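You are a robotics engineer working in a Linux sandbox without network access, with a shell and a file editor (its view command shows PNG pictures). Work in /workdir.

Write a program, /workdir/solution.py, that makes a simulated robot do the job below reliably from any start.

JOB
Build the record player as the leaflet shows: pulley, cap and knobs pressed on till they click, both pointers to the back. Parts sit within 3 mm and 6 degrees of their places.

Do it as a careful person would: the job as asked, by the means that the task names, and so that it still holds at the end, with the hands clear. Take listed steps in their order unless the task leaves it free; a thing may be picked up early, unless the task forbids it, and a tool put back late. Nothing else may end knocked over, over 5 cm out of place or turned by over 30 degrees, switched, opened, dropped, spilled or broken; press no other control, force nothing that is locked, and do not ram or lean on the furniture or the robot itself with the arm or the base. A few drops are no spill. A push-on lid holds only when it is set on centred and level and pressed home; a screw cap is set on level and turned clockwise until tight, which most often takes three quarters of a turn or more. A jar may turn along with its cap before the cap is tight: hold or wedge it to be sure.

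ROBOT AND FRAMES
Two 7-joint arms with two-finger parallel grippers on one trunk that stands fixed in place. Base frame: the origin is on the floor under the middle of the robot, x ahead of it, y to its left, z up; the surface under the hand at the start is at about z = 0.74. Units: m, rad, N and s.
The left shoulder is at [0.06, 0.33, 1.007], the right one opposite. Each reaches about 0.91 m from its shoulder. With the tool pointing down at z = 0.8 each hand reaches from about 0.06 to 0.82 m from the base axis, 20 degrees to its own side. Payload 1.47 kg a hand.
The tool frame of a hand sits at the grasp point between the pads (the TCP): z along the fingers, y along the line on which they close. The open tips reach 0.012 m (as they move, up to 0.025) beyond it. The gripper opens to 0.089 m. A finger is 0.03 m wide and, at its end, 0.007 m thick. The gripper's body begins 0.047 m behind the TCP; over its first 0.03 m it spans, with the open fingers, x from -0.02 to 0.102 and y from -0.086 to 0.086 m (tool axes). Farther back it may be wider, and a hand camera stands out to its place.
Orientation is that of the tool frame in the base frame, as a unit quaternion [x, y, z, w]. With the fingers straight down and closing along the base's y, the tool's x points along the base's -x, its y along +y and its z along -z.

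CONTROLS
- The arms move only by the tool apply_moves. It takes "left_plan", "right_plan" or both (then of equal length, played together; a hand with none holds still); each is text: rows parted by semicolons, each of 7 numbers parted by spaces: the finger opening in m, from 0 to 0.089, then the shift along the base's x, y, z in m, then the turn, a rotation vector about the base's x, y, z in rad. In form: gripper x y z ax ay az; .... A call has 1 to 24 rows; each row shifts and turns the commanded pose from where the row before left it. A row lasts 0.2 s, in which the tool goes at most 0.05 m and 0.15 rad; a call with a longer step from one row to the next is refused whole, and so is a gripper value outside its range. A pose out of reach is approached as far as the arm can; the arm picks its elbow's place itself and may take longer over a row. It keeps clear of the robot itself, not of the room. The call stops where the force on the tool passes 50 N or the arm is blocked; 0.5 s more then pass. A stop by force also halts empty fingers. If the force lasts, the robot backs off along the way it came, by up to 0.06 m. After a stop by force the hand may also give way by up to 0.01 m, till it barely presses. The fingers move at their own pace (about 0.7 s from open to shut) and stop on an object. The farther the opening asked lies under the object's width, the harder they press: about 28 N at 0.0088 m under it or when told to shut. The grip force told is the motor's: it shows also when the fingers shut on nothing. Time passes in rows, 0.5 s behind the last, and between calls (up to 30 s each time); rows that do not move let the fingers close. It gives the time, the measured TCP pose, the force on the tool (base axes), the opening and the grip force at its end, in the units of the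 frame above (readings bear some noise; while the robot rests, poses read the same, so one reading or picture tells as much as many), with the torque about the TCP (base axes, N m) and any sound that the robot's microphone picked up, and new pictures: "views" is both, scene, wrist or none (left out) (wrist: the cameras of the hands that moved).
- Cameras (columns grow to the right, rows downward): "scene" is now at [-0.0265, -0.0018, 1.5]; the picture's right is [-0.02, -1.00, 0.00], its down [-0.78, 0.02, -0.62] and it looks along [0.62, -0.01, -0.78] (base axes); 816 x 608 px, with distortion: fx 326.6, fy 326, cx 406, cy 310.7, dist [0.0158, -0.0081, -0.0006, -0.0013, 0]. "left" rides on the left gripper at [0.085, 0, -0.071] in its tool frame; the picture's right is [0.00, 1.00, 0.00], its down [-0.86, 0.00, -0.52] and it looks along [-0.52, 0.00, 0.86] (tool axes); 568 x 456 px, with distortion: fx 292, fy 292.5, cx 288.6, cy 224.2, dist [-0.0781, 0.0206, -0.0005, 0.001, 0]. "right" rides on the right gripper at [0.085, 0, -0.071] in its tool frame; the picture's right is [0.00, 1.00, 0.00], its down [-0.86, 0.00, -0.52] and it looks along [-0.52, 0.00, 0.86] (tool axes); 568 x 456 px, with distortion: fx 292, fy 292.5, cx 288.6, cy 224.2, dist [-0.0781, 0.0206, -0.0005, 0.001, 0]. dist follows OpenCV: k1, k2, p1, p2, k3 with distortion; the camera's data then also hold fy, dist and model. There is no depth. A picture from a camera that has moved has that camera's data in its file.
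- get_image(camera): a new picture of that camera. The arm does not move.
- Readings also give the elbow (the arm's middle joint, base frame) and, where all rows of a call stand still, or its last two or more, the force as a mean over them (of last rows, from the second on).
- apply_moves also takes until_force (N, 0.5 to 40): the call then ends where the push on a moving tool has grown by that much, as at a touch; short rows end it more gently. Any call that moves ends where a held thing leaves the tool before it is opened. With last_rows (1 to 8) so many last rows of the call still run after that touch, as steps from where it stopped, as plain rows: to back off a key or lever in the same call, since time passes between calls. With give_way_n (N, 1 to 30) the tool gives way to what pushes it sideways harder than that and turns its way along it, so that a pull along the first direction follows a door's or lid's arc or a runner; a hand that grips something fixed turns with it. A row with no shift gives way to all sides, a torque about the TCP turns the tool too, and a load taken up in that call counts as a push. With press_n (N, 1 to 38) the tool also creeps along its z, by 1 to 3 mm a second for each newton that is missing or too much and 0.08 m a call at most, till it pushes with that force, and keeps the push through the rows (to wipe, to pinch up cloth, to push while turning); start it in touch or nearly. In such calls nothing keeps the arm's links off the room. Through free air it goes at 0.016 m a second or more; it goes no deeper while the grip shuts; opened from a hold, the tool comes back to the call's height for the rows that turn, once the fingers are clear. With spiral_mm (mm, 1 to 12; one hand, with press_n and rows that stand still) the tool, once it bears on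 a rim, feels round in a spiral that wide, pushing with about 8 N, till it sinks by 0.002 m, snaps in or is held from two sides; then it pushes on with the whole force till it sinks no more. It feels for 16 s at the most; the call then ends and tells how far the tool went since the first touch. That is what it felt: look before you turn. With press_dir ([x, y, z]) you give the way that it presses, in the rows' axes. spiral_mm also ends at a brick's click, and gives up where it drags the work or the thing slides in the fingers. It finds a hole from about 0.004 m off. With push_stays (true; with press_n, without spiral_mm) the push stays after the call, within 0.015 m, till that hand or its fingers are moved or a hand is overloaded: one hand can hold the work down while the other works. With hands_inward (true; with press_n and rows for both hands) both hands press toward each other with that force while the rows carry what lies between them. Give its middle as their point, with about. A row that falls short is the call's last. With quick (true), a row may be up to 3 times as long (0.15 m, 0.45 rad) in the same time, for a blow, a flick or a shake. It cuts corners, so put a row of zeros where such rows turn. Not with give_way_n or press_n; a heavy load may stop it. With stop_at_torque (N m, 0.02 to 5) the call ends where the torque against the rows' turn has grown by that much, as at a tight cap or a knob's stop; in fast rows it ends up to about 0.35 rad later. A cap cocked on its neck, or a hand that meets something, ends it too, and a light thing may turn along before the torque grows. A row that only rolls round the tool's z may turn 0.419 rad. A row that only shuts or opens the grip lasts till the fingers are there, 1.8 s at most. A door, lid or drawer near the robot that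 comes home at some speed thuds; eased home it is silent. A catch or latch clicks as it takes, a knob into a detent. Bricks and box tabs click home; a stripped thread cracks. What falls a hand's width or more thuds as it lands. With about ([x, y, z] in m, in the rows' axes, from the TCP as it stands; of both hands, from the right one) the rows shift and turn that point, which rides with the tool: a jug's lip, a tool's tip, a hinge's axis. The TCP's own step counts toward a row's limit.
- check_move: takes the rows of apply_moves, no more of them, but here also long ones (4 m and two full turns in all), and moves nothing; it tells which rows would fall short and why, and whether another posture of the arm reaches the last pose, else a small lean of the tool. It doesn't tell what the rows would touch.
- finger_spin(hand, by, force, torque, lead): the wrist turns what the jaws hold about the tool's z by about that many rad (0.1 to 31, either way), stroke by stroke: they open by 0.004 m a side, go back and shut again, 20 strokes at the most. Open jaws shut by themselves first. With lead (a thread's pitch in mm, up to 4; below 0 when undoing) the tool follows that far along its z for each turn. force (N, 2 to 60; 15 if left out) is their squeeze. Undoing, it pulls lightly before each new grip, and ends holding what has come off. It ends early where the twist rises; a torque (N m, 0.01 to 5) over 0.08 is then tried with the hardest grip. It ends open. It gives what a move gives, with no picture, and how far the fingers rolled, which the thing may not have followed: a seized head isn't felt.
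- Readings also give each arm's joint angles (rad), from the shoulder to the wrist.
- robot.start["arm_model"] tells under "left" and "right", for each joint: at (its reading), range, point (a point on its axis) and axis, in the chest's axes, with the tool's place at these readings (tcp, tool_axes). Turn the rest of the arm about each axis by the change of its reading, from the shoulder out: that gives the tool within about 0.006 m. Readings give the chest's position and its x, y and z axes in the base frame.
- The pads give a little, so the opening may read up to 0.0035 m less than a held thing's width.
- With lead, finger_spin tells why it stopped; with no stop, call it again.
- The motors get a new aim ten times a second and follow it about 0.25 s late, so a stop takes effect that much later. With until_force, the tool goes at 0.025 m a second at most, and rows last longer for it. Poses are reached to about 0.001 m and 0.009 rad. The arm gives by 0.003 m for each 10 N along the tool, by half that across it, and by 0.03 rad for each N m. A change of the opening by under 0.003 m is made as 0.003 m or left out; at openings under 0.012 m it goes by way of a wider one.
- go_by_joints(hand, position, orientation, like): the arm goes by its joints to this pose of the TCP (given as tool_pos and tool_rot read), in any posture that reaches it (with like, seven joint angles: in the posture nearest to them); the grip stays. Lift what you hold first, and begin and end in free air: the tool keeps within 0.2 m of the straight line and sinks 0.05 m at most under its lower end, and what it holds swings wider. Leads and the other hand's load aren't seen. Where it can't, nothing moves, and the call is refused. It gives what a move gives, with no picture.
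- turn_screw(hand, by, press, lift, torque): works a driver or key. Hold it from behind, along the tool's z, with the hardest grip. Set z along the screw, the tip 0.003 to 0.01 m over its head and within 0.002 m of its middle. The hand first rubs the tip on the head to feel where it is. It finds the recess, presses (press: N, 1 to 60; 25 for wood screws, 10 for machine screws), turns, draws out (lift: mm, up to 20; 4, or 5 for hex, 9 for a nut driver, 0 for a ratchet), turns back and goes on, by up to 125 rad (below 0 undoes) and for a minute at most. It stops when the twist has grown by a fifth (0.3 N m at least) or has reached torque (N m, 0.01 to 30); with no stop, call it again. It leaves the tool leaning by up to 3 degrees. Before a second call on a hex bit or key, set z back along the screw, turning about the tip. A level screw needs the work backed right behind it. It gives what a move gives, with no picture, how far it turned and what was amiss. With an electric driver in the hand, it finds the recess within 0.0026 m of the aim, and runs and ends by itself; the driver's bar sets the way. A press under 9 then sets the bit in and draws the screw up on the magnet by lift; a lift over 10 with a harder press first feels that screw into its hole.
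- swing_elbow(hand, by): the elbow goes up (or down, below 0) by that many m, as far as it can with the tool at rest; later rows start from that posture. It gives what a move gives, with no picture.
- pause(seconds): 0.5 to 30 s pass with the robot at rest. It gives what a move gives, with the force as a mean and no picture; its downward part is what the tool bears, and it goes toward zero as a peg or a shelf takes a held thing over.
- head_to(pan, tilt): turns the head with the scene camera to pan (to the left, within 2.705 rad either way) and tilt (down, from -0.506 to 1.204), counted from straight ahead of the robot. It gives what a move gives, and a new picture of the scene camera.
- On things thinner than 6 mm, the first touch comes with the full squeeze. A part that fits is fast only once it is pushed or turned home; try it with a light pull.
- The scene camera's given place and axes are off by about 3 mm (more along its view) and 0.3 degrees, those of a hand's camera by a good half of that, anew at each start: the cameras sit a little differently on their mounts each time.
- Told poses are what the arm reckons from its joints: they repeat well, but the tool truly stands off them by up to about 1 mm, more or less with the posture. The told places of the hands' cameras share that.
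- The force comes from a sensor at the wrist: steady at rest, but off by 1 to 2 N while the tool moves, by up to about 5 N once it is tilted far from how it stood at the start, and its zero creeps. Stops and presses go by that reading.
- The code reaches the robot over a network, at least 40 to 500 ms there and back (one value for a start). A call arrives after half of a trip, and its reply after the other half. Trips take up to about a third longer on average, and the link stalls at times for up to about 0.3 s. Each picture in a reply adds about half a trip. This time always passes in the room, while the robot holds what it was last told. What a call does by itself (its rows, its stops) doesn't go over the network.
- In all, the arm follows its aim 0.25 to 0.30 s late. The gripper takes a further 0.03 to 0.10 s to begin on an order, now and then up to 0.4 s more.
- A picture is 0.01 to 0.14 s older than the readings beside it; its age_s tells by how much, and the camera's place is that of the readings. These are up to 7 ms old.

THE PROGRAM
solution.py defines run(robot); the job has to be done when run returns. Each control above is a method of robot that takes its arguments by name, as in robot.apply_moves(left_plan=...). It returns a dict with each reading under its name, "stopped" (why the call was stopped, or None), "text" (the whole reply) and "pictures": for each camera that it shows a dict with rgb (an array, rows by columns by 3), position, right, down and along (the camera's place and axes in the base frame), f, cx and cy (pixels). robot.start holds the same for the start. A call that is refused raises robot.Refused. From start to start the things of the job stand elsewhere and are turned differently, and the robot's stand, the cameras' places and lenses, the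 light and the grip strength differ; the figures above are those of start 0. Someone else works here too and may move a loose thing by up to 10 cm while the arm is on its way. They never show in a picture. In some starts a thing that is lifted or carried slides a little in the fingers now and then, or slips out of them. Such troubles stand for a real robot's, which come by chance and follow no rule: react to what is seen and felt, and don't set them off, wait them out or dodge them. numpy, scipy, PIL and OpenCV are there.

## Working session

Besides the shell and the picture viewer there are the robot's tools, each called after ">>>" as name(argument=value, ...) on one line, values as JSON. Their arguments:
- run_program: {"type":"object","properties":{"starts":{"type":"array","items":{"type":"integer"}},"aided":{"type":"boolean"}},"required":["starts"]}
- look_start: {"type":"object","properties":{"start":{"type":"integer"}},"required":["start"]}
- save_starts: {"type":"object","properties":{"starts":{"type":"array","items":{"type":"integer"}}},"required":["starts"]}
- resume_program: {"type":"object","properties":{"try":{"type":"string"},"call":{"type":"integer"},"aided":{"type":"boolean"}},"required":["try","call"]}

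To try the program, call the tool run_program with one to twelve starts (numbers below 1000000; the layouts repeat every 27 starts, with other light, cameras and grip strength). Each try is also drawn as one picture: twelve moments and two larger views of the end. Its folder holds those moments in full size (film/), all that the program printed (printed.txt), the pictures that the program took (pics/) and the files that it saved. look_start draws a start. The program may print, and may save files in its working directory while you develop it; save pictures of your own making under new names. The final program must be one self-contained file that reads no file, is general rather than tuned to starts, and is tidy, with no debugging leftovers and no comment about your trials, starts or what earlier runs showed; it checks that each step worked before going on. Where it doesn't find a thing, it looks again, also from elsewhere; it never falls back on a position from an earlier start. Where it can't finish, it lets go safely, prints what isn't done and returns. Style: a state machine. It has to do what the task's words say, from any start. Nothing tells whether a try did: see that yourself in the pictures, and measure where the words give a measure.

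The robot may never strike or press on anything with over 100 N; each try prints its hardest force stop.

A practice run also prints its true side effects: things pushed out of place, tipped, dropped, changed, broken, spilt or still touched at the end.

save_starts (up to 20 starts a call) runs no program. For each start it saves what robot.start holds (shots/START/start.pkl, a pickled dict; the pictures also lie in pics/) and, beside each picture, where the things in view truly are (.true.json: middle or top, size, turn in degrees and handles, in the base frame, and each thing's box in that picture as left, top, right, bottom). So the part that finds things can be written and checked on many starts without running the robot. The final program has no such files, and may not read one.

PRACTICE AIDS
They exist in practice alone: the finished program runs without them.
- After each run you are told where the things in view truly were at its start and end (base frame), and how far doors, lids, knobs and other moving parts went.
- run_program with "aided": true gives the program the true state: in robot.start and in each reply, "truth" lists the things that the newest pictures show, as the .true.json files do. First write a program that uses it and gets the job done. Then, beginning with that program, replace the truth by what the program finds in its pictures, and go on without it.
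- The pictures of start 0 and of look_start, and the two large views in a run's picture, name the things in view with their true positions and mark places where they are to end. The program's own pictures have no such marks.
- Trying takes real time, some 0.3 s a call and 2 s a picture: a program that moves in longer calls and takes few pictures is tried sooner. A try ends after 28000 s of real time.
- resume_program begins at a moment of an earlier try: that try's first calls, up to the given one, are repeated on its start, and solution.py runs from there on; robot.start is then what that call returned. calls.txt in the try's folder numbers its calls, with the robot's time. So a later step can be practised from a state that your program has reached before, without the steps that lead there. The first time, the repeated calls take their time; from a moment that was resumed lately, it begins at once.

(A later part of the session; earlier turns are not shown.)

```bash
cd /workdir && cat src/z_main.py
```

```text
# ------------------------------------------------------- the state machine

State = Enum("State", "CALIBRATE SURVEY LOCATE PLAN CLEAR PICK CARRY SEAT STAGE CHECK PRESS TURN RECOVER END")


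class Assembly:
    """Each state is a method that does its work, checks it and gives the next state.

    A step goes LOCATE, PLAN, PICK, CARRY, SEAT, CHECK, and PRESS if the part is to click. A part
    that cannot go straight onto its pin is first stood up or put into the open (STAGE), or freed of
    another (CLEAR). At the end what does not click, and the first knob, is checked again.
    """

    # How much of its patience with a step it spends on each visit to a state.
    PATIENCE = 120
    EFFORT = {State.CALIBRATE: 20, State.SURVEY: 20, State.LOCATE: 1, State.CLEAR: 3,
              State.CHECK: 3, State.PRESS: 5, State.TURN: 10, State.RECOVER: 3}

    def __init__(self, robot):
        self.bench = Bench(robot)
        self.link, self.hands = self.bench.link, self.bench.hands
        self.agenda = [(step, State.LOCATE) for step in STEPS] + [(step, State.CHECK) for step in STEPS[3:-1]]
        self.clicked, self.surveys = set(), 0
        self.part = self.move = self.holding = self.trouble = None
        self.begin((None, "deck", None), State.CALIBRATE)

    def run(self):
        state = State.CALIBRATE
        while state is not State.END and (self.holding or self.patient):
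            self.visits[state] += 1
            try:
                state = getattr(self, state.name.lower())()
            except Trouble as trouble:
                print(f"{self.name}: {trouble}")
                self.trouble, state = trouble, State.RECOVER
        self.finish()

    def begin(self, step, state):
        self.kind, self.name, self.seat_pose = step
        self.fallback, self.top, self.misses, self.views = state, np.zeros(3), [], []
        self.visits, self.clicks_before = Counter(), np.inf
        for hand in self.hands:
            hand.shunned = []
        self.bench.placed.pop(self.name, None)
        return state

    @property
    def patient(self):
        return sum(effort * self.visits[state] for state, effort in self.EFFORT.items()) < self.PATIENCE

    @property
    def fast(self):
        """Whether the part of this step has clicked home."""
        return self.kind.clicks and (self.name in self.clicked or self.link.clicks > self.clicks_before)

    def calibrate(self):
        """Find the deck with the scene camera, then let each hand measure it with its own."""
        bench, deck, attempt = self.bench, None, self.visits[State.CALIBRATE]
        for hand in self.hands:
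            hand.deck = Pose(p=(2, 0, DECK_HEIGHT))
            bench.park(hand)
        for pan, tilt in ((0, 0.9), (0.35, 1.0), (-0.35, 1.0), (0, 0.7)):
            deck = deck or find_deck(View(self.link.call("head_to", pan=pan, tilt=tilt)["pictures"]["scene"]))
        if deck is None:
            raise Trouble("it is not in sight")
        for hand in self.hands:
            hand.deck, hand.mount = deck, np.zeros(6)
        ends = (-0.025, 0.075, 0.01), (-0.02, -0.06, 0.01)
        for hand, (near, far) in zip(self.hands, (ends, ends[::-1])):
            views = []
            for spot, distance, pitch in ((near, 0.22, 20), (near, 0.15, -10), (near, 0.15, 30), (near, 0.15, -10),
                                          (far, 0.15, 10)):
                view = bench.look_at(hand, spot, distance + 0.01 * attempt, pitch * DEG, views * (spot is near))
                views += [view] if view else []
                if view and len(views) == 1:
                    calibrate(hand, views)
            if len(views) < 3 or min(calibrate(hand, views)) < 0.43 - 0.02 * attempt:
                raise Trouble(f"the {hand.side} camera does not make out its fittings")
            self.hands[1].deck = hand.deck
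        self.begin(*self.agenda.pop(0))
        return State.SURVEY

    def survey(self):
        self.bench.fallen |= {self.kind} if self.surveys else set()
        self.surveys += 1
        self.bench.survey(self.surveys - 1)
        return State.LOCATE

    def missed(self, part):
        return sum(length(part.middle - place) < 0.03 for place in self.misses)

    def locate(self):
        """Look closely at the likeliest place of the part until it is seen for sure."""
        def promise(part):
            return part.merit * 0.4 ** self.missed(part) * (1 if part in bench.loose else 0.5)

        bench, self.fallback = self.bench, State.LOCATE
        lead = max((part for part in bench.fits if part.kind is self.kind), key=promise, default=None)
        if lead is None or promise(lead) < 0.25 * self.kind.sure:
            self.misses = []
            return State.SURVEY
        self.views = bench.close_views(lead, -10 * DEG, self.views if self.missed(lead) else ())
        found = bench.search(self.views, bench.near(lead.middle, 0.05), 6)
        found = [part for part in found if part.kind is self.kind and part in bench.loose]
        bar = self.kind.sure * max(0.9 ** (self.missed(lead) + self.surveys - 1), 0.65)
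        self.part = max(found, key=promise, default=None)
        if self.part and self.part.merit > bar:
            self.part.aim(self.views)
            self.part.turn_up(3 * self.top + Z + off_board(self.part.middle))
            return State.PLAN
        self.misses.append(lead.middle)
        if not found and lead.merit > self.kind.sure:
            bench.look_round(lead.middle)
        return State.LOCATE

    def plan(self):
        """Choose hand, hold and goal, and ask the robot whether it reaches them."""
        bench, part = self.bench, self.part
        wanted, fast = part.kind is self.kind, self.fast
        if not fast and any(other.covers(part) for other in bench.neighbours(part)):
            return State.CLEAR
        seat = self.seat_pose if wanted else next(seat for kind, _, seat in STEPS if kind is part.kind)
        planner = Planner(self.hands, part, seat, bench.ground, bench.around(part))
        for _ in range(12):
            self.move = planner.best(may_seat=wanted, may_stage=not fast)
            if self.move is None:
                break
            if bench.reaches(self.move):
                return State.PICK
        if wanted and not fast and bench.neighbours(part):
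            return State.CLEAR
        self.misses.append(part.middle)
        raise Trouble(f"no hold on the {part.kind.name} is in reach")

    def clear(self):
        """Turn to a part that is in the way, so as to put it aside first."""
        bench = self.bench
        other = max(bench.neighbours(self.part), key=lambda other: other.covers(self.part))
        self.views = bench.close_views(other, -10 * DEG)
        found = bench.search(self.views, bench.near(other.middle, 0.05), 6)
        found = [part for part in found if part.kind is other.kind and part in bench.loose]
        if not found:
            return State.LOCATE
        self.part = min(found, key=lambda part: length(part.middle - other.middle))
        self.part.aim(self.views)
        return State.PLAN

    def pick(self):
        """Make sure that the part is still there, feel down round it and grip it."""
        bench, move, hand = self.bench, self.move, self.move.hand
        hand.grip(move.handle.width + SPARE)
        bench.travel(hand, move.take.moved(HOVER * upward(move.take)))
        part = recognise(self.part, hand.look(), 0.45 * 0.6 ** self.missed(self.part))
        if part is None:
            self.misses.append(self.part.middle)
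            raise Trouble(f"the {self.part.kind.name} is no longer where it was")
        move.correct(part)
        if not bench.spares_wrist(hand, move.take) or not bench.reaches(move, from_here=True):
            hand.shunned.append(move.take)
            raise Trouble("the arm's posture does not suit the move")
        hand.slide(move.take.moved(0.7 * HOVER * upward(move.take)))
        if hand.feel(move.take):
            if length(hand.pose.p - move.take.p) > 2.5 * MM:
                hand.shunned.append(move.take)
                raise Trouble("the fingers met something on the way down", part.middle)
            hand.rise(MM)
        hand.grip(move.handle.least - 9 * MM)
        if not move.held:
            hand.shunned.append(move.take)
            self.misses.append(self.part.middle)
            width = hand.width
            self.let_go()
            raise Trouble(f"the fingers closed to {width / MM:.0f} mm, which does not fit the {part.kind.name}")
        bench.forget(self.part)
        self.holding, move.take = move, hand.pose
        return State.TURN if self.fast else State.CARRY

    def carry(self):
        bench, move, hand = self.bench, self.move, self.move.hand
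        above = move.put.raised(HOVER)
        stopped = hand.rise(HOVER, 0.012) or hand.follow(bench.route(hand, hand.pose, above, move.load))
        if stopped or not move.held:
            raise Trouble(f"carrying failed: {stopped or 'the part has left the fingers'}")
        if not bench.spares_wrist(hand, move.put):
            hand.shunned.append(move.put)
            raise Trouble("the wrist would come down on the table")
        return State.SEAT if move.seats else State.STAGE

    def seat(self):
        """Lower the part onto its pin. Where it sticks, let the pin guide it; where it bears on top, feel round."""
        def way_left():
            return hand.pose.p[2] - move.put.p[2]

        move, hand, mouth = self.move, self.move.hand, self.kind.depth - 2 * MM
        self.clicks_before = self.link.clicks
        for _ in range(4):
            hand.feel(hand.aimed.raised(-way_left() - 4 * MM))
            before = way_left()
            if before < 2.5 * MM or self.fast or not move.held:
                break
            hand.press(8, give_way_n=1)
            if way_left() > max(before - 0.5 * MM, mouth - MM) and not self.fast:
                hand.press(10, spiral_mm=4)
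            hand.rise(1.5 * MM)
        if way_left() > mouth and not self.fast:
            hand.shunned.append(move.put)
            raise Trouble("it does not go onto its pin")
        self.let_go()
        return State.CHECK

    def stage(self):
        """Put the part down where it can be taken better."""
        move, hand = self.move, self.move.hand
        hand.feel(move.put.raised(-5 * MM), 2)
        if hand.pose.p[2] - move.put.p[2] > 8 * MM:
            hand.shunned.append(move.put)
            raise Trouble("something is in the way where the part was to stand", move.put(move.grasp.p))
        self.let_go()
        self.expect(move.part.kind, move.put @ move.grasp)
        return State.LOCATE

    def expect(self, kind, pose):
        """Take a part to be at a place until pictures tell otherwise."""
        self.bench.revise(found=[Part(kind, pose, 8 * kind.sure, 0.5)])
        self.misses, self.top = [], pose.axis * (kind is self.kind)

    def let_go(self):
        move, hand = self.move, self.move.hand
        hand.grip(move.handle.width + SPARE)
        self.holding = None
        hand.slide(hand.pose.moved(HOVER * upward(hand.pose)), 0.012)

    def inspect(self, fast):
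        """Whether the part is seen on its pin, at a first look or at a second one from other sides."""
        kind, seat, self.views = self.kind, self.seat_pose, []
        for pitch in (0, 20):
            self.views += self.bench.close_views(Part(kind, seat), pitch * DEG, self.views)
            lifts = [0] if fast else np.arange(0, kind.depth + 3 * MM, 3 * MM)
            fits = [refine(kind, seat.raised(lift), self.views) for lift in lifts]
            self.part = max(fits, key=lambda part: part.merit)
            self.part.aim(self.views)
            if self.part.merit > 0.7 * kind.sure and self.part.on_pin(seat, (5.5 if kind.clicks else 2.7) * MM):
                return True
        return False

    def check(self):
        """See whether the part sits as it should, and what is left to do to it."""
        bench, kind, seat = self.bench, self.kind, self.seat_pose
        self.fallback, fast = State.CHECK, self.fast
        self.clicked |= {self.name} if fast else set()
        self.part = Part(kind, seat, kind.sure)
        bench.revise(found=[self.part])
        sits = (fast and not kind.aimed) or self.inspect(fast) or fast
        bench.forget(Part(kind, seat))
        straight = not kind.aimed or abs(self.part.pose.yaw) < (2.5 + 0.7 * self.visits[State.TURN]) * DEG
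        if not sits or not (straight or kind.clicks):
            print(f"{self.name}: it does not sit as it should")
            self.expect(kind, self.part.pose)
            return State.LOCATE
        if kind.clicks and not fast:
            return State.PRESS
        if not straight:
            return State.PLAN
        bench.placed[self.name] = Part(kind, seat)
        bench.revise()
        return self.begin(*self.agenda.pop(0)) if self.agenda else State.END

    def press(self):
        """Press the part home with the tips of the shut fingers."""
        bench, self.clicks_before = self.bench, self.link.clicks
        touch = touching(self.hands, self.seat_pose(self.kind.height * Z), bench.relief)
        if not touch or not bench.touch(*touch):
            raise Trouble("no hand gets to press on it")
        hand = touch[0]
        hand.press(min(20 + 6 * self.visits[State.PRESS], 38))
        hand.rise(HOVER)
        if not self.fast and self.visits[State.PRESS] > 3:
            print(f"{self.name}: no click was heard, but it goes no further")
            self.clicked.add(self.name)
        return State.CHECK

    def turn(self):
        """Turn a knob that is fast on its shaft until it points to the back."""
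        hand = self.move.hand
        angles = np.linspace(0, -self.part.pose.yaw, int(abs(self.part.pose.yaw) / 0.1) + 2)[1:]
        hand.follow(self.seat_pose @ Pose(yawed(angles)) @ self.seat_pose.inv @ hand.aimed)
        self.let_go()
        return State.CHECK

    def recover(self):
        """Get the working hand empty and into free air, and look at any place that was not as expected."""
        hand, move = self.bench.working, self.holding
        try:
            if move:
                self.put_back(move)
            elif hand:
                hand.rise(HOVER)
            if self.trouble.place is not None:
                self.bench.look_round(self.trouble.place)
        except Trouble as trouble:
            print(f"{self.name}: {trouble}")
            self.holding = None
        return self.fallback

    def put_back(self, move):
        """Set down what the hand still holds where it came from, or note where it has fallen."""
        bench, hand, kind = self.bench, move.hand, move.part.kind
        hand.hold_still()
        held = move.held
        if held and length(hand.pose.p - move.take.p) > 3 * MM:
            hand.rise(HOVER)
            if not hand.follow(bench.route(hand, hand.pose, move.take.raised(HOVER), move.load)):
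                hand.feel(move.take.raised(-2 * MM), 2)
        pose = hand.pose @ move.grasp
        self.let_go()
        if not self.fast:
            self.expect(kind, pose.raised(-bench.relief.gap(pose(kind.skin))))
        if not held:
            hand.rise(HOVER)
            bench.fallen.add(kind)
            bench.look_round(pose(kind.centre))

    def finish(self):
        try:
            if self.bench.working:
                self.bench.park(self.bench.working)
        except Trouble as trouble:
            print(f"the hand is not clear: {trouble}")
        undone = [name for _, name, _ in STEPS if name not in self.bench.placed]
        print("Not done: " + ", ".join(undone) if undone else "The record player is built.")


def run(robot):
    Assembly(robot).run()
```

>>> run_program(starts=[200,201,202,203,204,205,206,207,208,209,210,211], aided=false)

```text
start 200: the program ran to its end; ended at 850 s after 576 calls; force stops 0; side effects: none; picture: runs/033_start200/film.png
truly, at the start (base frame, m): idler wheel middle [0.679, -0.325, 0.744], turned 5.0 degrees; platter middle [0.781, 0.434, 0.77], turned 143.0 degrees; pickup arm middle [0.751, -0.221, 0.757], turned 0.0 degrees; counterweight middle [0.585, -0.103, 0.758], turned -173.0 degrees; motor pulley middle [0.505, -0.054, 0.746], turned -106.0 degrees; idler cap middle [0.536, 0.195, 0.756], turned -143.0 degrees; pointer knob middle [0.513, 0.425, 0.749], turned -48.0 degrees; pointer knob middle [0.601, 0.454, 0.76], turned 140.0 degrees
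truly, at the end (base frame, m): platter middle [0.732, 0.16, 0.838], turned 124.0 degrees; pickup arm middle [0.733, 0.021, 0.847], turned -90.0 degrees; counterweight middle [0.823, 0.025, 0.852], turned 168.0 degrees; pointer knob middle [0.641, 0.241, 0.823], turned -91.0 degrees; pointer knob middle [0.641, 0.073, 0.823], turned -89.0 degrees
pulley: carrying failed: stopped in row 20 (left hand): the held thing left the tool; the commanded pose is now the measured one
pulley: carrying failed: stopped in row 5 (left hand): the held thing left the tool; the commanded pose is now the measured one
pulley: carrying failed: stopped in row 7 (left hand): the held thing left the tool; the commanded pose is now the measured one
The record player is built.

start 201: the program ran to its end; ended at 657 s after 487 calls; force stops 0; side effects: none; picture: runs/033_start201/film.png
truly, at the start (base frame, m): idler wheel middle [0.514, -0.081, 0.755], turned -96.0 degrees; platter middle [0.555, 0.491, 0.77], turned -149.0 degrees; pickup arm middle [0.412, -0.199, 0.761], turned -178.0 degrees; counterweight middle [0.368, -0.14, 0.758], turned 3.0 degrees; motor pulley middle [0.392, -0.013, 0.757], turned -118.0 degrees; idler cap middle [0.322, 0.118, 0.747], turned -94.0 degrees; pointer knob middle [0.549, 0.303, 0.76], turned -40.0 degrees; pointer knob middle [0.485, 0.333, 0.76], turned -27.0 degrees; record player plinth middle [0.527, 0.125, 0.804], turned -90.0 degrees; grey job board middle [0.497, 0.125, 0.759], turned -90.0 degrees; record player leaflet middle [0.826, 0.106, 0.873], turned -89.0 degrees
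truly, at the end (base frame, m): platter middle [0.532, 0.16, 0.838], turned -179.0 degrees; pickup arm middle [0.533, 0.021, 0.847], turned -91.0 degrees; counterweight middle [0.623, 0.025, 0.852], turned 53.0 degrees; pointer knob middle [0.441, 0.241, 0.823], turned -92.0 degrees; pointer knob middle [0.441, 0.073, 0.823], turned -90.0 degrees; valve carton middle [0.562, -0.808, 0.752], turned -10.0 degrees; brown mailer left inner wall middle [0.447, -0.906, 0.741], turned to -0.0 degrees (shut 90.0, open 0.0)
truly, parts that move: brown mailer left inner wall turns from 90 (shut) to 0 (open) degrees: -0 at the start, -0 to -0 on the way, -0 at the end
The record player is built.

start 202: the program ran to its end; ended at 690 s after 427 calls; force stops 0; side effects: none; picture: runs/033_start202/film.png
truly, at the start (base frame, m): idler wheel middle [0.768, -0.016, 0.755], turned -68.0 degrees; platter middle [0.684, 0.521, 0.77], turned -89.0 degrees; pickup arm middle [0.619, -0.155, 0.761], turned 100.0 degrees; counterweight middle [0.542, -0.017, 0.758], turned -102.0 degrees; motor pulley middle [0.658, -0.034, 0.757], turned -102.0 degrees; idler cap middle [0.622, -0.075, 0.756], turned 149.0 degrees; pointer knob middle [0.496, 0.34, 0.76], turned 93.0 degrees; pointer knob middle [0.499, 0.231, 0.76], turned -110.0 degrees; record player plinth middle [0.677, 0.175, 0.804], turned -90.0 degrees; grey job board middle [0.647, 0.175, 0.759], turned -90.0 degrees
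truly, at the end (base frame, m): platter middle [0.682, 0.21, 0.838], turned -119.0 degrees; pickup arm middle [0.683, 0.071, 0.847], turned -90.0 degrees; counterweight middle [0.772, 0.075, 0.852], turned -125.0 degrees; pointer knob middle [0.591, 0.291, 0.823], turned -88.0 degrees; pointer knob middle [0.591, 0.123, 0.823], turned -91.0 degrees; brown mailer left inner wall middle [0.597, -0.856, 0.741], turned to -0.0 degrees (shut 90.0, open 0.0)
truly, parts that move: brown mailer left inner wall turns from 90 (shut) to 0 (open) degrees: -0 at the start, -0 to -0 on the way, -0 at the end
The record player is built.

start 203: the program ran to its end; ended at 739 s after 440 calls; force stops 0; side effects: none; picture: runs/033_start203/film.png
truly, at the start (base frame, m): idler wheel middle [0.427, 0.004, 0.755], turned -167.0 degrees; platter middle [0.478, 0.52, 0.77], turned 51.0 degrees; pickup arm middle [0.468, -0.166, 0.757], turned -70.0 degrees; counterweight middle [0.216, 0.146, 0.753], turned -36.0 degrees; motor pulley middle [0.488, 0.056, 0.757], turned 70.0 degrees; idler cap middle [0.231, 0.256, 0.756], turned -47.0 degrees; pointer knob middle [0.267, 0.207, 0.76], turned -19.0 degrees; pointer knob middle [0.269, 0.31, 0.76], turned -161.0 degrees; record player plinth middle [0.427, 0.225, 0.804], turned -90.0 degrees; grey job board middle [0.397, 0.225, 0.759], turned -90.0 degrees
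truly, at the end (base frame, m): platter middle [0.432, 0.26, 0.838], turned 12.0 degrees; pickup arm middle [0.433, 0.12, 0.847], turned -90.0 degrees; counterweight middle [0.522, 0.126, 0.852], turned 111.0 degrees; pointer knob middle [0.341, 0.341, 0.823], turned -91.0 degrees; pointer knob middle [0.341, 0.173, 0.823], turned -90.0 degrees; valve carton middle [0.462, -0.708, 0.752], turned -10.0 degrees; brown mailer left inner wall middle [0.347, -0.807, 0.741], turned to -0.0 degrees (shut 90.0, open 0.0); brown mailer left wall top middle [0.347, -0.838, 0.741], turned to -0.0 degrees (shut 90.0, open 0.0); brown mailer left back ear middle [0.426, -0.881, 0.741], turned to 0.0 degrees (shut 90.0, open 0.0); brown mailer left outer wall middle [0.347, -0.87, 0.741], turned to -0.0 degrees (shut 90.0, open 0.0); brown mailer left lid wing middle [0.507, -0.89, 0.741], turned to 0.0 degrees (shut 90.0, open 0.0); brown mailer left front ear middle [0.268, -0.881, 0.741], turned to -0.0 degrees (shut 90.0, open 0.0)
truly, parts that move: brown mailer left inner wall turns from 90 (shut) to 0 (open) degrees: -0 at the start, -0 to -0 on the way, -0 at the end; brown mailer left back ear turns from 90 (shut) to 0 (open) degrees: 0 at the start, 0 to 0 on the way, 0 at the end; brown mailer left lid wing turns from 90 (shut) to 0 (open) degrees: 0 at the start, 0 to 0 on the way, 0 at the end; brown mailer left outer wall turns from 90 (shut) to 0 (open) degrees: -0 at the start, -0 to -0 on the way, -0 at the end; brown mailer left wall top turns from 90 (shut) to 0 (open) degrees: -0 at the start, -0 to -0 on the way, -0 at the end; brown mailer left front ear turns from 90 (shut) to 0 (open) degrees: -0 at the start, -0 to -0 on the way, -0 at the end
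pulley: the pulley is no longer where it was
The record player is built.

start 204: the program ran to its end; ended at 741 s after 528 calls; force stops 0; side effects: none; picture: runs/033_start204/film.png
truly, at the start (base frame, m): idler wheel middle [0.499, -0.355, 0.744], turned 150.0 degrees; platter middle [0.629, 0.448, 0.77], turned -78.0 degrees; pickup arm middle [0.628, -0.332, 0.757], turned 36.0 degrees; counterweight middle [0.382, -0.072, 0.758], turned 74.0 degrees; motor pulley middle [0.428, -0.216, 0.757], turned 149.0 degrees; idler cap middle [0.614, -0.214, 0.756], turned 110.0 degrees; pointer knob middle [0.394, 0.114, 0.76], turned 179.0 degrees; pointer knob middle [0.403, 0.373, 0.76], turned 19.0 degrees; record player plinth middle [0.577, 0.075, 0.804], turned -90.0 degrees; grey job board middle [0.547, 0.075, 0.759], turned -90.0 degrees
truly, at the end (base frame, m): platter middle [0.582, 0.11, 0.838], turned -108.0 degrees; pickup arm middle [0.583, -0.03, 0.847], turned -89.0 degrees; counterweight middle [0.673, -0.024, 0.852], turned -66.0 degrees; pointer knob middle [0.491, 0.191, 0.823], turned -90.0 degrees; pointer knob middle [0.491, 0.023, 0.823], turned -91.0 degrees; valve carton middle [0.612, -0.858, 0.752], turned -10.0 degrees
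pulley: carrying failed: stopped in row 10 (left hand): the held thing left the tool; the commanded pose is now the measured one
idler wheel: the arm's posture does not suit the move
cap: the arm's posture does not suit the move
cap: the arm's posture does not suit the move
cap: the arm's posture does not suit the move
cap: the arm's posture does not suit the move
The record player is built.

start 205: the program ran to its end; ended at 853 s after 505 calls; force stops 0; side effects: none; picture: runs/033_start205/film.png
truly, at the start (base frame, m): idler wheel middle [0.723, -0.367, 0.744], turned -40.0 degrees; platter middle [0.612, 0.35, 0.77], turned -90.0 degrees; pickup arm middle [0.447, -0.257, 0.761], turned -126.0 degrees; counterweight middle [0.556, -0.145, 0.758], turned -35.0 degrees; motor pulley middle [0.402, 0.005, 0.757], turned -62.0 degrees; idler cap middle [0.428, -0.061, 0.756], turned -100.0 degrees; pointer knob middle [0.393, 0.302, 0.76], turned -116.0 degrees; pointer knob middle [0.457, 0.463, 0.76], turned -168.0 degrees; record player plinth middle [0.577, 0.075, 0.804], turned -90.0 degrees; grey job board middle [0.547, 0.075, 0.759], turned -90.0 degrees
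truly, at the end (base frame, m): platter middle [0.582, 0.11, 0.838], turned -120.0 degrees; pickup arm middle [0.583, -0.029, 0.847], turned -90.0 degrees; counterweight middle [0.672, -0.025, 0.852], turned 72.0 degrees; pointer knob middle [0.491, 0.023, 0.823], turned -90.0 degrees; pointer knob middle [0.491, 0.191, 0.823], turned -89.0 degrees; valve carton middle [0.612, -0.858, 0.752], turned -10.0 degrees
The record player is built.

start 206: the program ran to its end; ended at 553 s after 380 calls; force stops 0; side effects: none; picture: runs/033_start206/film.png
truly, at the start (base frame, m): idler wheel middle [0.385, 0.078, 0.755], turned 70.0 degrees; platter middle [0.67, 0.493, 0.77], turned 177.0 degrees; pickup arm middle [0.605, -0.212, 0.754], turned 134.0 degrees; counterweight middle [0.403, -0.068, 0.758], turned -171.0 degrees; motor pulley middle [0.383, 0.182, 0.757], turned 118.0 degrees; idler cap middle [0.423, 0.184, 0.756], turned 129.0 degrees; pointer knob middle [0.435, 0.537, 0.76], turned -144.0 degrees; pointer knob middle [0.383, 0.388, 0.76], turned 110.0 degrees; record player plinth middle [0.577, 0.175, 0.804], turned -90.0 degrees; grey job board middle [0.547, 0.175, 0.759], turned -90.0 degrees
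truly, at the end (base frame, m): platter middle [0.582, 0.21, 0.838], turned 157.0 degrees; pickup arm middle [0.583, 0.071, 0.847], turned -90.0 degrees; counterweight middle [0.673, 0.075, 0.852], turned -131.0 degrees; pointer knob middle [0.491, 0.291, 0.823], turned -88.0 degrees; pointer knob middle [0.491, 0.123, 0.823], turned -88.0 degrees; valve carton middle [0.612, -0.758, 0.752], turned -10.0 degrees; brown mailer left inner wall middle [0.497, -0.857, 0.741], turned to -0.0 degrees (shut 90.0, open 0.0); brown mailer left wall top middle [0.497, -0.888, 0.741], turned to -0.0 degrees (shut 90.0, open 0.0)
truly, parts that move: brown mailer left inner wall turns from 90 (shut) to 0 (open) degrees: -0 at the start, -0 to -0 on the way, -0 at the end; brown mailer left wall top turns from 90 (shut) to 0 (open) degrees: -0 at the start, -0 to -0 on the way, -0 at the end; brown mailer left front ear turns from 90 (shut) to 0 (open) degrees: -0 at the start, -0 to -0 on the way, -0 at the end; brown mailer left outer wall turns from 90 (shut) to 0 (open) degrees: -0 at the start, -0 to -0 on the way, -0 at the end
The record player is built.

start 207: the program ran to its end; ended at 661 s after 387 calls; force stops 0; side effects: none; picture: runs/033_start207/film.png
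truly, at the start (base frame, m): idler wheel middle [0.539, -0.152, 0.755], turned 5.0 degrees; platter middle [0.571, 0.398, 0.77], turned -158.0 degrees; pickup arm middle [0.453, -0.234, 0.761], turned 174.0 degrees; counterweight middle [0.559, -0.268, 0.758], turned 165.0 degrees; motor pulley middle [0.397, -0.227, 0.757], turned 165.0 degrees; idler cap middle [0.354, 0.125, 0.756], turned -9.0 degrees; pointer knob middle [0.449, 0.211, 0.76], turned -176.0 degrees; pointer knob middle [0.333, 0.085, 0.76], turned -80.0 degrees; record player plinth middle [0.527, 0.025, 0.804], turned -90.0 degrees; grey job board middle [0.497, 0.025, 0.759], turned -90.0 degrees
truly, at the end (base frame, m): platter middle [0.532, 0.06, 0.838], turned 162.0 degrees; pickup arm middle [0.533, -0.079, 0.847], turned -90.0 degrees; counterweight middle [0.621, -0.075, 0.852], turned 165.0 degrees; pointer knob middle [0.441, -0.027, 0.823], turned -90.0 degrees; pointer knob middle [0.441, 0.141, 0.823], turned -91.0 degrees
The record player is built.

start 208: the program ran to its end; ended at 644 s after 440 calls; force stops 0; side effects: none; picture: runs/033_start208/film.png
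truly, at the start (base frame, m): idler wheel middle [0.657, -0.128, 0.755], turned -58.0 degrees; platter middle [0.693, 0.371, 0.77], turned 6.0 degrees; pickup arm middle [0.507, -0.17, 0.761], turned 8.0 degrees; counterweight middle [0.461, 0.024, 0.747], turned -149.0 degrees; motor pulley middle [0.771, -0.345, 0.746], turned -24.0 degrees; idler cap middle [0.734, -0.137, 0.756], turned 80.0 degrees; pointer knob middle [0.502, 0.128, 0.76], turned -138.0 degrees; pointer knob middle [0.462, 0.409, 0.749], turned -128.0 degrees; record player plinth middle [0.677, 0.125, 0.804], turned -90.0 degrees; grey job board middle [0.647, 0.125, 0.759], turned -90.0 degrees
truly, at the end (base frame, m): platter middle [0.682, 0.16, 0.838], turned -14.0 degrees; pickup arm middle [0.683, 0.021, 0.847], turned -90.0 degrees; counterweight middle [0.772, 0.025, 0.852], turned -149.0 degrees; pointer knob middle [0.591, 0.241, 0.823], turned -88.0 degrees; pointer knob middle [0.591, 0.073, 0.823], turned -89.0 degrees
The record player is built.

start 209: the program ran to its end; ended at 839 s after 548 calls; force stops 0; side effects: none; picture: runs/033_start209/film.png
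truly, at the start (base frame, m): idler wheel middle [0.372, -0.249, 0.753], turned -90.0 degrees; platter middle [0.62, 0.346, 0.77], turned 104.0 degrees; pickup arm middle [0.627, -0.427, 0.754], turned -116.0 degrees; counterweight middle [0.674, -0.222, 0.758], turned 81.0 degrees; motor pulley middle [0.428, -0.285, 0.757], turned -71.0 degrees; idler cap middle [0.42, 0.056, 0.756], turned 10.0 degrees; pointer knob middle [0.527, 0.215, 0.76], turned -149.0 degrees; pointer knob middle [0.575, 0.205, 0.76], turned 57.0 degrees; record player plinth middle [0.577, -0.025, 0.804], turned -90.0 degrees; grey job board middle [0.547, -0.025, 0.759], turned -90.0 degrees
truly, at the end (base frame, m): platter middle [0.582, 0.01, 0.838], turned 64.0 degrees; pickup arm middle [0.684, -0.214, 0.76], turned -49.0 degrees; counterweight middle [0.678, -0.226, 0.758], turned 71.0 degrees; pointer knob middle [0.527, 0.215, 0.76], turned -149.0 degrees; pointer knob middle [0.575, 0.205, 0.76], turned 57.0 degrees
pickup arm: it does not sit as it should
Not done: pickup arm, counterweight, volume knob, speed knob

start 210: the program ran to its end; ended at 703 s after 449 calls; force stops 0; side effects: none; picture: runs/033_start210/film.png
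truly, at the start (base frame, m): idler wheel middle [0.475, -0.036, 0.755], turned -23.0 degrees; platter middle [0.716, 0.363, 0.77], turned 26.0 degrees; pickup arm middle [0.747, -0.337, 0.76], turned 173.0 degrees; counterweight middle [0.617, -0.145, 0.758], turned -31.0 degrees; motor pulley middle [0.461, 0.058, 0.746], turned 11.0 degrees; idler cap middle [0.502, -0.265, 0.756], turned 176.0 degrees; pointer knob middle [0.458, 0.253, 0.749], turned 165.0 degrees; pointer knob middle [0.603, 0.201, 0.76], turned -13.0 degrees; record player plinth middle [0.677, 0.025, 0.804], turned -90.0 degrees; grey job board middle [0.647, 0.025, 0.759], turned -90.0 degrees
truly, at the end (base frame, m): platter middle [0.682, 0.06, 0.838], turned -4.0 degrees; pickup arm middle [0.683, -0.079, 0.847], turned -91.0 degrees; counterweight middle [0.772, -0.076, 0.852], turned -101.0 degrees; pointer knob middle [0.591, 0.141, 0.823], turned -89.0 degrees; pointer knob middle [0.591, -0.027, 0.823], turned -90.0 degrees
The record player is built.

start 211: the program ran to its end; ended at 776 s after 587 calls; force stops 0; side effects: none; picture: runs/033_start211/film.png
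truly, at the start (base frame, m): idler wheel middle [0.486, -0.035, 0.755], turned 135.0 degrees; platter middle [0.765, 0.399, 0.77], turned 139.0 degrees; pickup arm middle [0.581, -0.269, 0.754], turned -106.0 degrees; counterweight middle [0.72, -0.286, 0.75], turned -175.0 degrees; motor pulley middle [0.726, -0.051, 0.757], turned -72.0 degrees; idler cap middle [0.5, -0.108, 0.756], turned -15.0 degrees; pointer knob middle [0.503, 0.493, 0.76], turned -14.0 degrees; pointer knob middle [0.462, 0.445, 0.749], turned 48.0 degrees; record player plinth middle [0.677, 0.125, 0.804], turned -90.0 degrees; grey job board middle [0.647, 0.125, 0.759], turned -90.0 degrees
truly, at the end (base frame, m): platter middle [0.682, 0.16, 0.838], turned 114.0 degrees; pickup arm middle [0.683, 0.02, 0.847], turned -90.0 degrees; counterweight middle [0.772, 0.025, 0.852], turned 158.0 degrees; pointer knob middle [0.591, 0.073, 0.823], turned -90.0 degrees; pointer knob middle [0.591, 0.241, 0.823], turned -90.0 degrees
counterweight: carrying failed: stopped in row 3 (left hand): the held thing left the tool; the commanded pose is now the measured one
speed knob: carrying failed: stopped in row 11 (left hand): the held thing left the tool; the commanded pose is now the measured one
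speed knob: carrying failed: stopped in row 11 (left hand): the held thing left the tool; the commanded pose is now the measured one
The record player is built.
```

View /workdir/runs/033_start209/film.png

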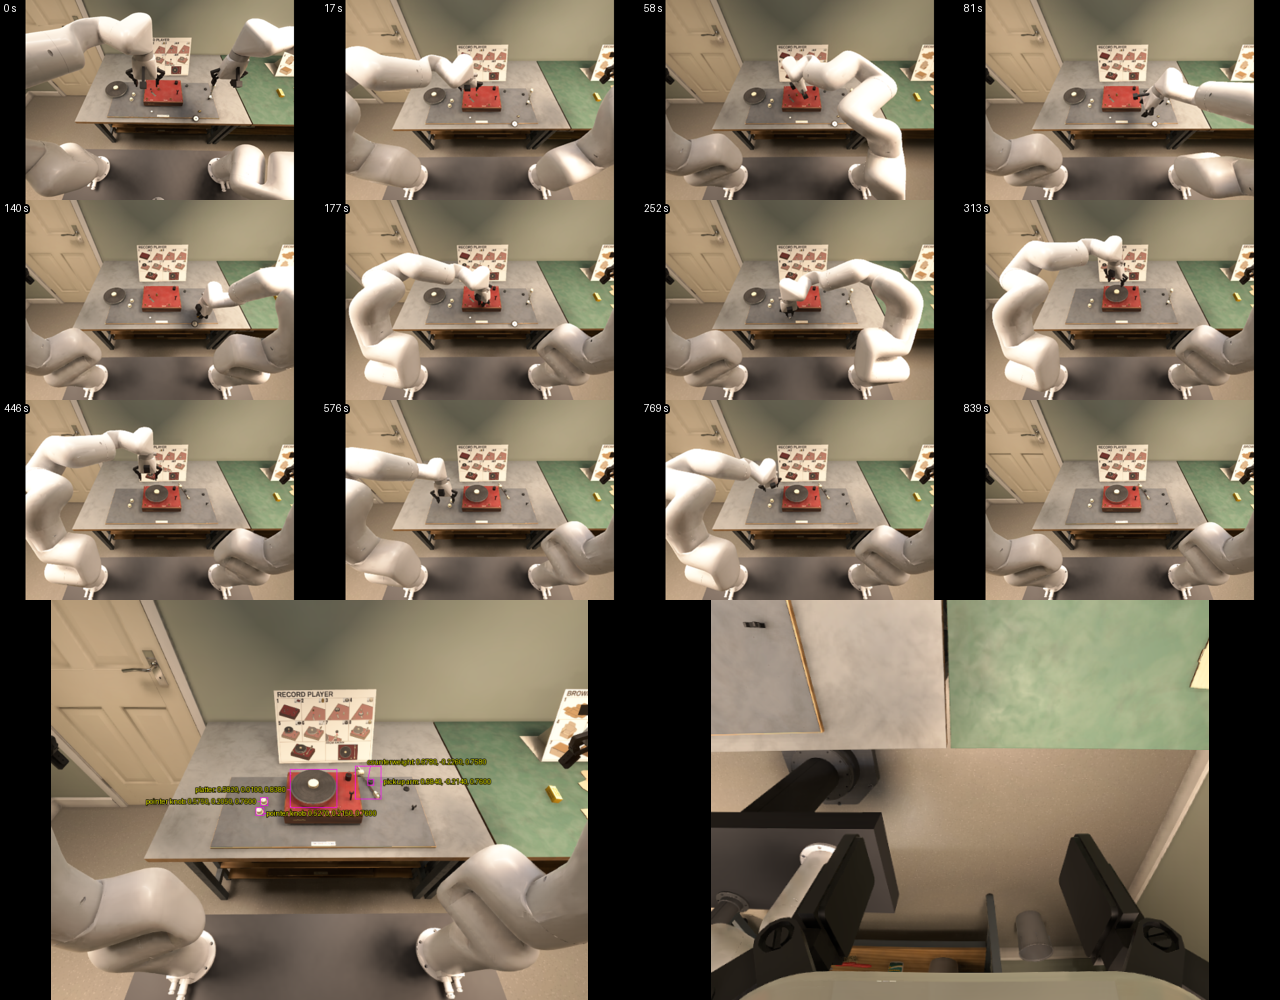

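```bash
cd /workdir && ls runs/033_start209 && ls runs/033_start209/pics | wc -l && cat runs/033_start209/printed.txt && cut -c1-150 runs/033_start209/calls.txt | sed -n 225,400p
```

```text
calls.txt
film
film.png
pics
printed.txt
solution.py
286
pickup arm: it does not sit as it should
Not done: pickup arm, counterweight, volume knob, speed knob
225 324.3 s get_image
226 324.4 s check_move
227 327.2 s apply_moves
228 327.3 s get_image
229 333.5 s check_move
230 333.5 s check_move
231 334.7 s apply_moves
232 337.5 s apply_moves
233 337.6 s get_image
234 337.8 s check_move
235 337.8 s check_move
236 338.6 s apply_moves
237 340.6 s apply_moves
238 342.2 s apply_moves
239 343.5 s apply_moves
240 347.1 s apply_moves
241 349.0 s apply_moves
242 350.8 s apply_moves
243 358.5 s apply_moves
244 359.3 s apply_moves
245 360.4 s apply_moves
246 361.5 s apply_moves
247 362.7 s apply_moves
248 363.1 s check_move
249 364.5 s apply_moves
250 364.5 s get_image
251 364.7 s check_move
252 367.5 s apply_moves
253 367.6 s get_image
254 368.4 s check_move
255 373.6 s apply_moves
256 373.7 s get_image
257 373.8 s check_move
258 379.2 s apply_moves
259 381.2 s apply_moves
260 381.3 s get_image
261 382.6 s check_move
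262 384.4 s apply_moves
263 384.5 s get_image
264 384.6 s check_move
265 387.4 s apply_moves
266 387.5 s get_image
267 390.5 s check_move
268 392.9 s apply_moves
269 393.0 s get_image
270 393.2 s check_move
271 396.2 s apply_moves
272 396.2 s get_image
273 396.4 s check_move
274 401.8 s apply_moves
275 403.2 s apply_moves
276 403.3 s get_image
277 410.4 s check_move
278 412.4 s apply_moves
279 412.4 s get_image
280 412.6 s check_move
281 414.5 s apply_moves
282 414.5 s get_image
283 414.7 s check_move
284 416.7 s apply_moves
285 416.8 s get_image
286 417.0 s check_move
287 418.8 s apply_moves
288 418.9 s get_image
289 419.1 s check_move
290 420.9 s apply_moves
291 420.9 s get_image
292 421.2 s check_move
293 423.2 s apply_moves
294 423.2 s get_image
295 423.4 s check_move
296 426.8 s apply_moves
297 426.8 s get_image
298 426.9 s check_move
299 430.3 s apply_moves
300 430.7 s check_move
301 434.9 s apply_moves
302 435.0 s get_image
303 435.2 s check_move
304 437.8 s apply_moves
305 437.8 s get_image
306 438.0 s check_move
307 439.8 s apply_moves
308 439.9 s get_image
309 440.0 s check_move
310 441.8 s apply_moves
311 441.9 s get_image
312 442.0 s check_move
313 443.9 s apply_moves
314 443.9 s get_image
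315 444.1 s check_move
316 445.9 s apply_moves
317 445.9 s get_image
318 446.1 s check_move
319 449.3 s apply_moves
320 449.3 s get_image
321 479.4 s check_move
322 482.2 s apply_moves
323 482.2 s get_image
324 482.4 s check_move
325 484.0 s apply_moves
326 484.0 s get_image
327 484.2 s check_move
328 486.0 s apply_moves
329 486.0 s get_image
330 486.2 s check_move
331 488.0 s apply_moves
332 488.1 s get_image
333 488.2 s check_move
334 490.0 s apply_moves
335 490.1 s get_image
336 490.2 s check_move
337 492.2 s apply_moves
338 492.3 s get_image
339 492.4 s check_move
340 495.6 s apply_moves
341 495.7 s get_image
342 495.8 s check_move
343 498.6 s apply_moves
344 498.7 s check_move
345 502.3 s apply_moves
346 502.3 s get_image
347 502.5 s check_move
348 504.1 s apply_moves
349 504.1 s get_image
350 504.3 s check_move
351 506.1 s apply_moves
352 506.2 s get_image
353 506.3 s check_move
354 508.1 s apply_moves
355 508.2 s get_image
356 508.3 s check_move
357 510.1 s apply_moves
358 510.2 s get_image
359 510.3 s check_move
360 512.3 s apply_moves
361 512.4 s get_image
362 512.6 s check_move
363 515.8 s apply_moves
364 515.9 s get_image
365 545.9 s check_move
366 548.1 s apply_moves
367 548.2 s get_image
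368 548.4 s check_move
369 550.3 s apply_moves
370 550.4 s get_image
371 550.6 s check_move
372 552.4 s apply_moves
373 552.4 s get_image
374 552.6 s check_move
375 554.4 s apply_moves
376 554.5 s get_image
377 554.6 s check_move
378 556.4 s apply_moves
379 556.5 s get_image
380 556.6 s check_move
381 559.0 s apply_moves
382 559.1 s get_image
383 559.2 s check_move
384 562.6 s apply_moves
385 562.6 s get_image
386 562.7 s check_move
387 565.8 s apply_moves
388 565.9 s check_move
389 569.6 s apply_moves
390 569.7 s get_image
391 569.8 s check_move
392 571.6 s apply_moves
393 571.7 s get_image
394 571.8 s check_move
395 573.6 s apply_moves
396 573.7 s get_image
397 573.8 s check_move
398 575.6 s apply_moves
399 575.7 s get_image
400 575.8 s check_move
```

```bash
cd /workdir && ls runs/033_start209/pics | grep png | sed -n 50,100p | tr '\n' ' '; cat mont.py; cat dev_log.py; cat lg.sh
```

```text
267_right.png 285_right.png 288_right.png 291_right.png 296_right.png 299_right.png 302_right.png 305_right.png 308_right.png 313_right.png 316_right.png 319_right.png 322_right.png 325_right.png 328_right.png 332_right.png 335_right.png 340_left.png 343_left.png 346_left.png 349_left.png 352_left.png 356_left.png 359_left.png 363_left.png 366_left.png 369_left.png 372_left.png 375_left.png 378_left.png 381_left.png 386_right.png 389_right.png 393_right.png 396_right.png 399_right.png 402_right.png 405_right.png 409_right.png 412_right.png 415_right.png 418_right.png 421_right.png 424_right.png 427_right.png 432_left.png 435_left.png 438_left.png 442_left.png 445_left.png 448_left.png import sys
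from PIL import Image, ImageDraw
def mont(files,out,cols=2,scale=1.0,rot=True):
    ims=[]
    for f in files:
        im=Image.open(f).convert('RGB')
        if rot and im.size==(568,456): im=im.rotate(180)
        im=im.resize((int(im.width*scale),int(im.height*scale)),Image.LANCZOS)
        ImageDraw.Draw(im).text((4,4),f.split('/')[-1],fill=(0,255,255))
        ims.append(im)
    w=max(i.width for i in ims);h=max(i.height for i in ims)
    rows=(len(ims)+cols-1)//cols
    W=Image.new('RGB',(w*min(cols,len(ims)),h*rows))
    for k,im in enumerate(ims): W.paste(im,((k%cols)*w,(k//cols)*h))
    W.save(out)
if __name__=='__main__':
    mont(sys.argv[4:],sys.argv[1],int(sys.argv[2]),float(sys.argv[3]))


import pickle, time as _time
_T={'idler wheel':WHEEL,'platter':PLATTER,'pickup arm':ARM,'counterweight':WEIGHT,'motor pulley':PULLEY,'idler cap':CAP,'pointer knob':KNOB}
def _f(v,k=1e3): return '('+','.join('%.1f'%(x*k) for x in v)+')'
DROP=1
FORCE_PINCH=0
_best=Planner.best; Planner.nohold=False
def _b(s,**k):
    if Planner.nohold: s.holds=[]
    return _best(s,**k)
Planner.best=_b
DROP_KINDS=KINDS
LAST=None
def run(robot):
    rng=np.random.default_rng(int(robot.start['pictures']['scene']['rgb'].sum()))
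    A=Assembly(robot); link=A.link; log=open('log.txt','w'); saved=[]; last={'truth':[]}
    if LAST: A.agenda=A.agenda[:LAST]
    def say(*a): print(*a,file=log,flush=True)
    plain=link.call; jl=open('joints.txt','w')
    def call(control,**a):
        if DROP and control=='apply_moves' and last.get('state')=='carry' and A.move.part.kind in DROP_KINDS:
            key=[k for k in a if k.endswith('plan')][0]; rows=a[key].split(';')
            if len(rows)>6 and last.get('drops',{}).get(A.name,0)<DROP and rng.random()<0.95:
                last.setdefault('drops',{})[A.name]=last.get('drops',{}).get(A.name,0)+1
                k=rng.integers(len(rows)//5,len(rows)-2); a[key]=';'.join(rows[:k]+['%.4f '%(A.move.handle.width+0.006)+x.split(' ',1)[1] for x in rows[k:k+2]])
                r=dict(plain(control,**a)); r['stopped']='DEV DROP'; last['n']+=1; h=A.move.hand; say('      #%d dev drop at'%last['n'],_f((h.pose@A.move.grasp).p)); return r
        r=plain(control,**a); last['n']=last.get('n',0)+1
        if control in('apply_moves','go_by_joints'):
            sd=a.get('hand') or ('left' if 'left_plan' in a else 'right'); h=A.hands[sd=='right']
            print('#%d'%last['n'],last.get('state'),sd,_f(h.pose.p),_f(tool_angles(h.pose.R),1/DEG),'q',np.round(r[sd+'_joint angles'],2).tolist(),'elbow',r[sd+'_elbow'],file=jl,flush=True)
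        if control=='get_image':
            last['pic']=dict(r['pictures'][a['camera']]); last['pic']['rgb']=cv2.imencode('.png',last['pic']['rgb'])[1]; t=r.get('truth') or []
            last['truth']=t['things'] if isinstance(t,dict) else t
        if control!='check_move' and (r.get('stopped') or r.get('heard') not in (None,'','nothing')):
            say('      #%d'%last['n'],{k:v for k,v in a.items() if 'plan' not in k},'|',r.get('stopped'),'|',r.get('heard'))
        if control=='check_move' and 'fall short' in r['text']: say('      #%d check:'%last['n'],r['text'][:150])
        return r
    link.call=call
    look=Hand.look
    def look2(h):
        v=look(h); saved.append(dict(tag=last.get('state'),name=A.name,n=last['n'],side=h.side,pic=last['pic'],tool=(v.told.R.copy(),v.told.p.copy()),width=v.width,truth=last['truth'])); return v
    Hand.look=look2
    def true(kind,pose,h):
        c=pose(kind.centre); T=[(h.deck.inv(np.array(t['centre'],float))-c,t) for t in last['truth'] if _T.get(t['name']) is kind]
        if not T: return ''
        e,t=min(T,key=lambda x:length(x[0])); return ' true-off %s tilt %s yaw %s'%(_f(e),t['tilt'],t['yaw'])
    def wrap_state(name):
        f=getattr(A,name)
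        def g():
            last['state']=name; c0=_time.process_time(); head='#%d t%.0f %s %s'%(last.get('n',0),link.reading['time_s'],name.upper(),A.name)
            if FORCE_PINCH and name=='plan': Planner.nohold=A.visits[State.PLAN]==1 and A.part.kind not in (ARM,PLATTER) and not A.fast
            try: nxt=f()
            except Trouble as e: say(head,'TROUBLE',e); raise
            x=''; m=A.move; p=A.part
            if name in('locate','check','clear') and p and nxt.name not in('SURVEY',) and (name!='locate' or nxt.name=='PLAN'): x='at %s tilt %.1f yaw %.1f merit %.0f share %.2f'%(_f(p.pose.p),p.pose.tilt/DEG,p.pose.yaw/DEG,p.merit,p.share)+true(p.kind,p.pose,A.bench.working)
            if name=='survey': x=' '.join('%s:%.0f%s'%(q.kind.name[:3],q.merit,_f(q.middle[:2])) for q in A.bench.loose)
            if name=='plan' and nxt.name=='PICK': x='%s %s w%.0f take %s put %s at %s lean %.0f cost %.1f grasp %s'%(m.hand.side,'SEAT' if m.seats else 'stage',m.handle.width*1e3,_f(tool_angles(m.take.R),1/DEG),_f(tool_angles(m.put.R),1/DEG),_f((m.put@m.grasp).p),(m.put@m.grasp).tilt/DEG,m.cost,_f(m.grasp(m.part.kind.middle)-Z*tip_reach(m.handle.width)))
            if name=='pick': x='width %.1f hover share %.2f shift %s'%(m.hand.width*1e3,m.part.share,_f(m.part.pose.p-p.pose.p))
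            if name=='carry' and last['truth']:
                m.hand.look(); x='width %.1f'%(m.hand.width*1e3)+true(m.part.kind,m.hand.pose@m.grasp,m.hand)
            if name=='seat': x='end %s'%_f(last['rel'])
            if name=='stage': x='end %s'%_f(last['rel'])
            say(head,'->',nxt.name,x,'cpu %.0f'%(_time.process_time()-c0)); return nxt
        setattr(A,name,g)
    for st in State:
        if st is not State.END: wrap_state(st.name.lower())
    lg=A.let_go
    def let_go(): last['rel']=A.move.hand.pose.p-A.move.put.p; lg()
    A.let_go=let_go
    try: A.run()
    finally:
        say('END t%.0f calls %d'%(link.reading['time_s'],last['n']))
        pickle.dump(dict(views=saved,cal={h.side:(h.deck.R.copy(),h.deck.p.copy(),h.mount) for h in A.hands},tint={h.side:h.tint for h in A.hands}),open('data.pkl','wb'))
grep -v "the force on the tool changed by as much as was asked.*| None" $1/log.txt | sed -e 's/; the commanded pose[^|]*//' -e 's/stopped in row [0-9]* ([a-z]* hand): //' -e "s/'press_dir': \[0, 0, -1\], //" -e 's/ cpu [0-4]$//' | cut -c1-${2:-200}
```

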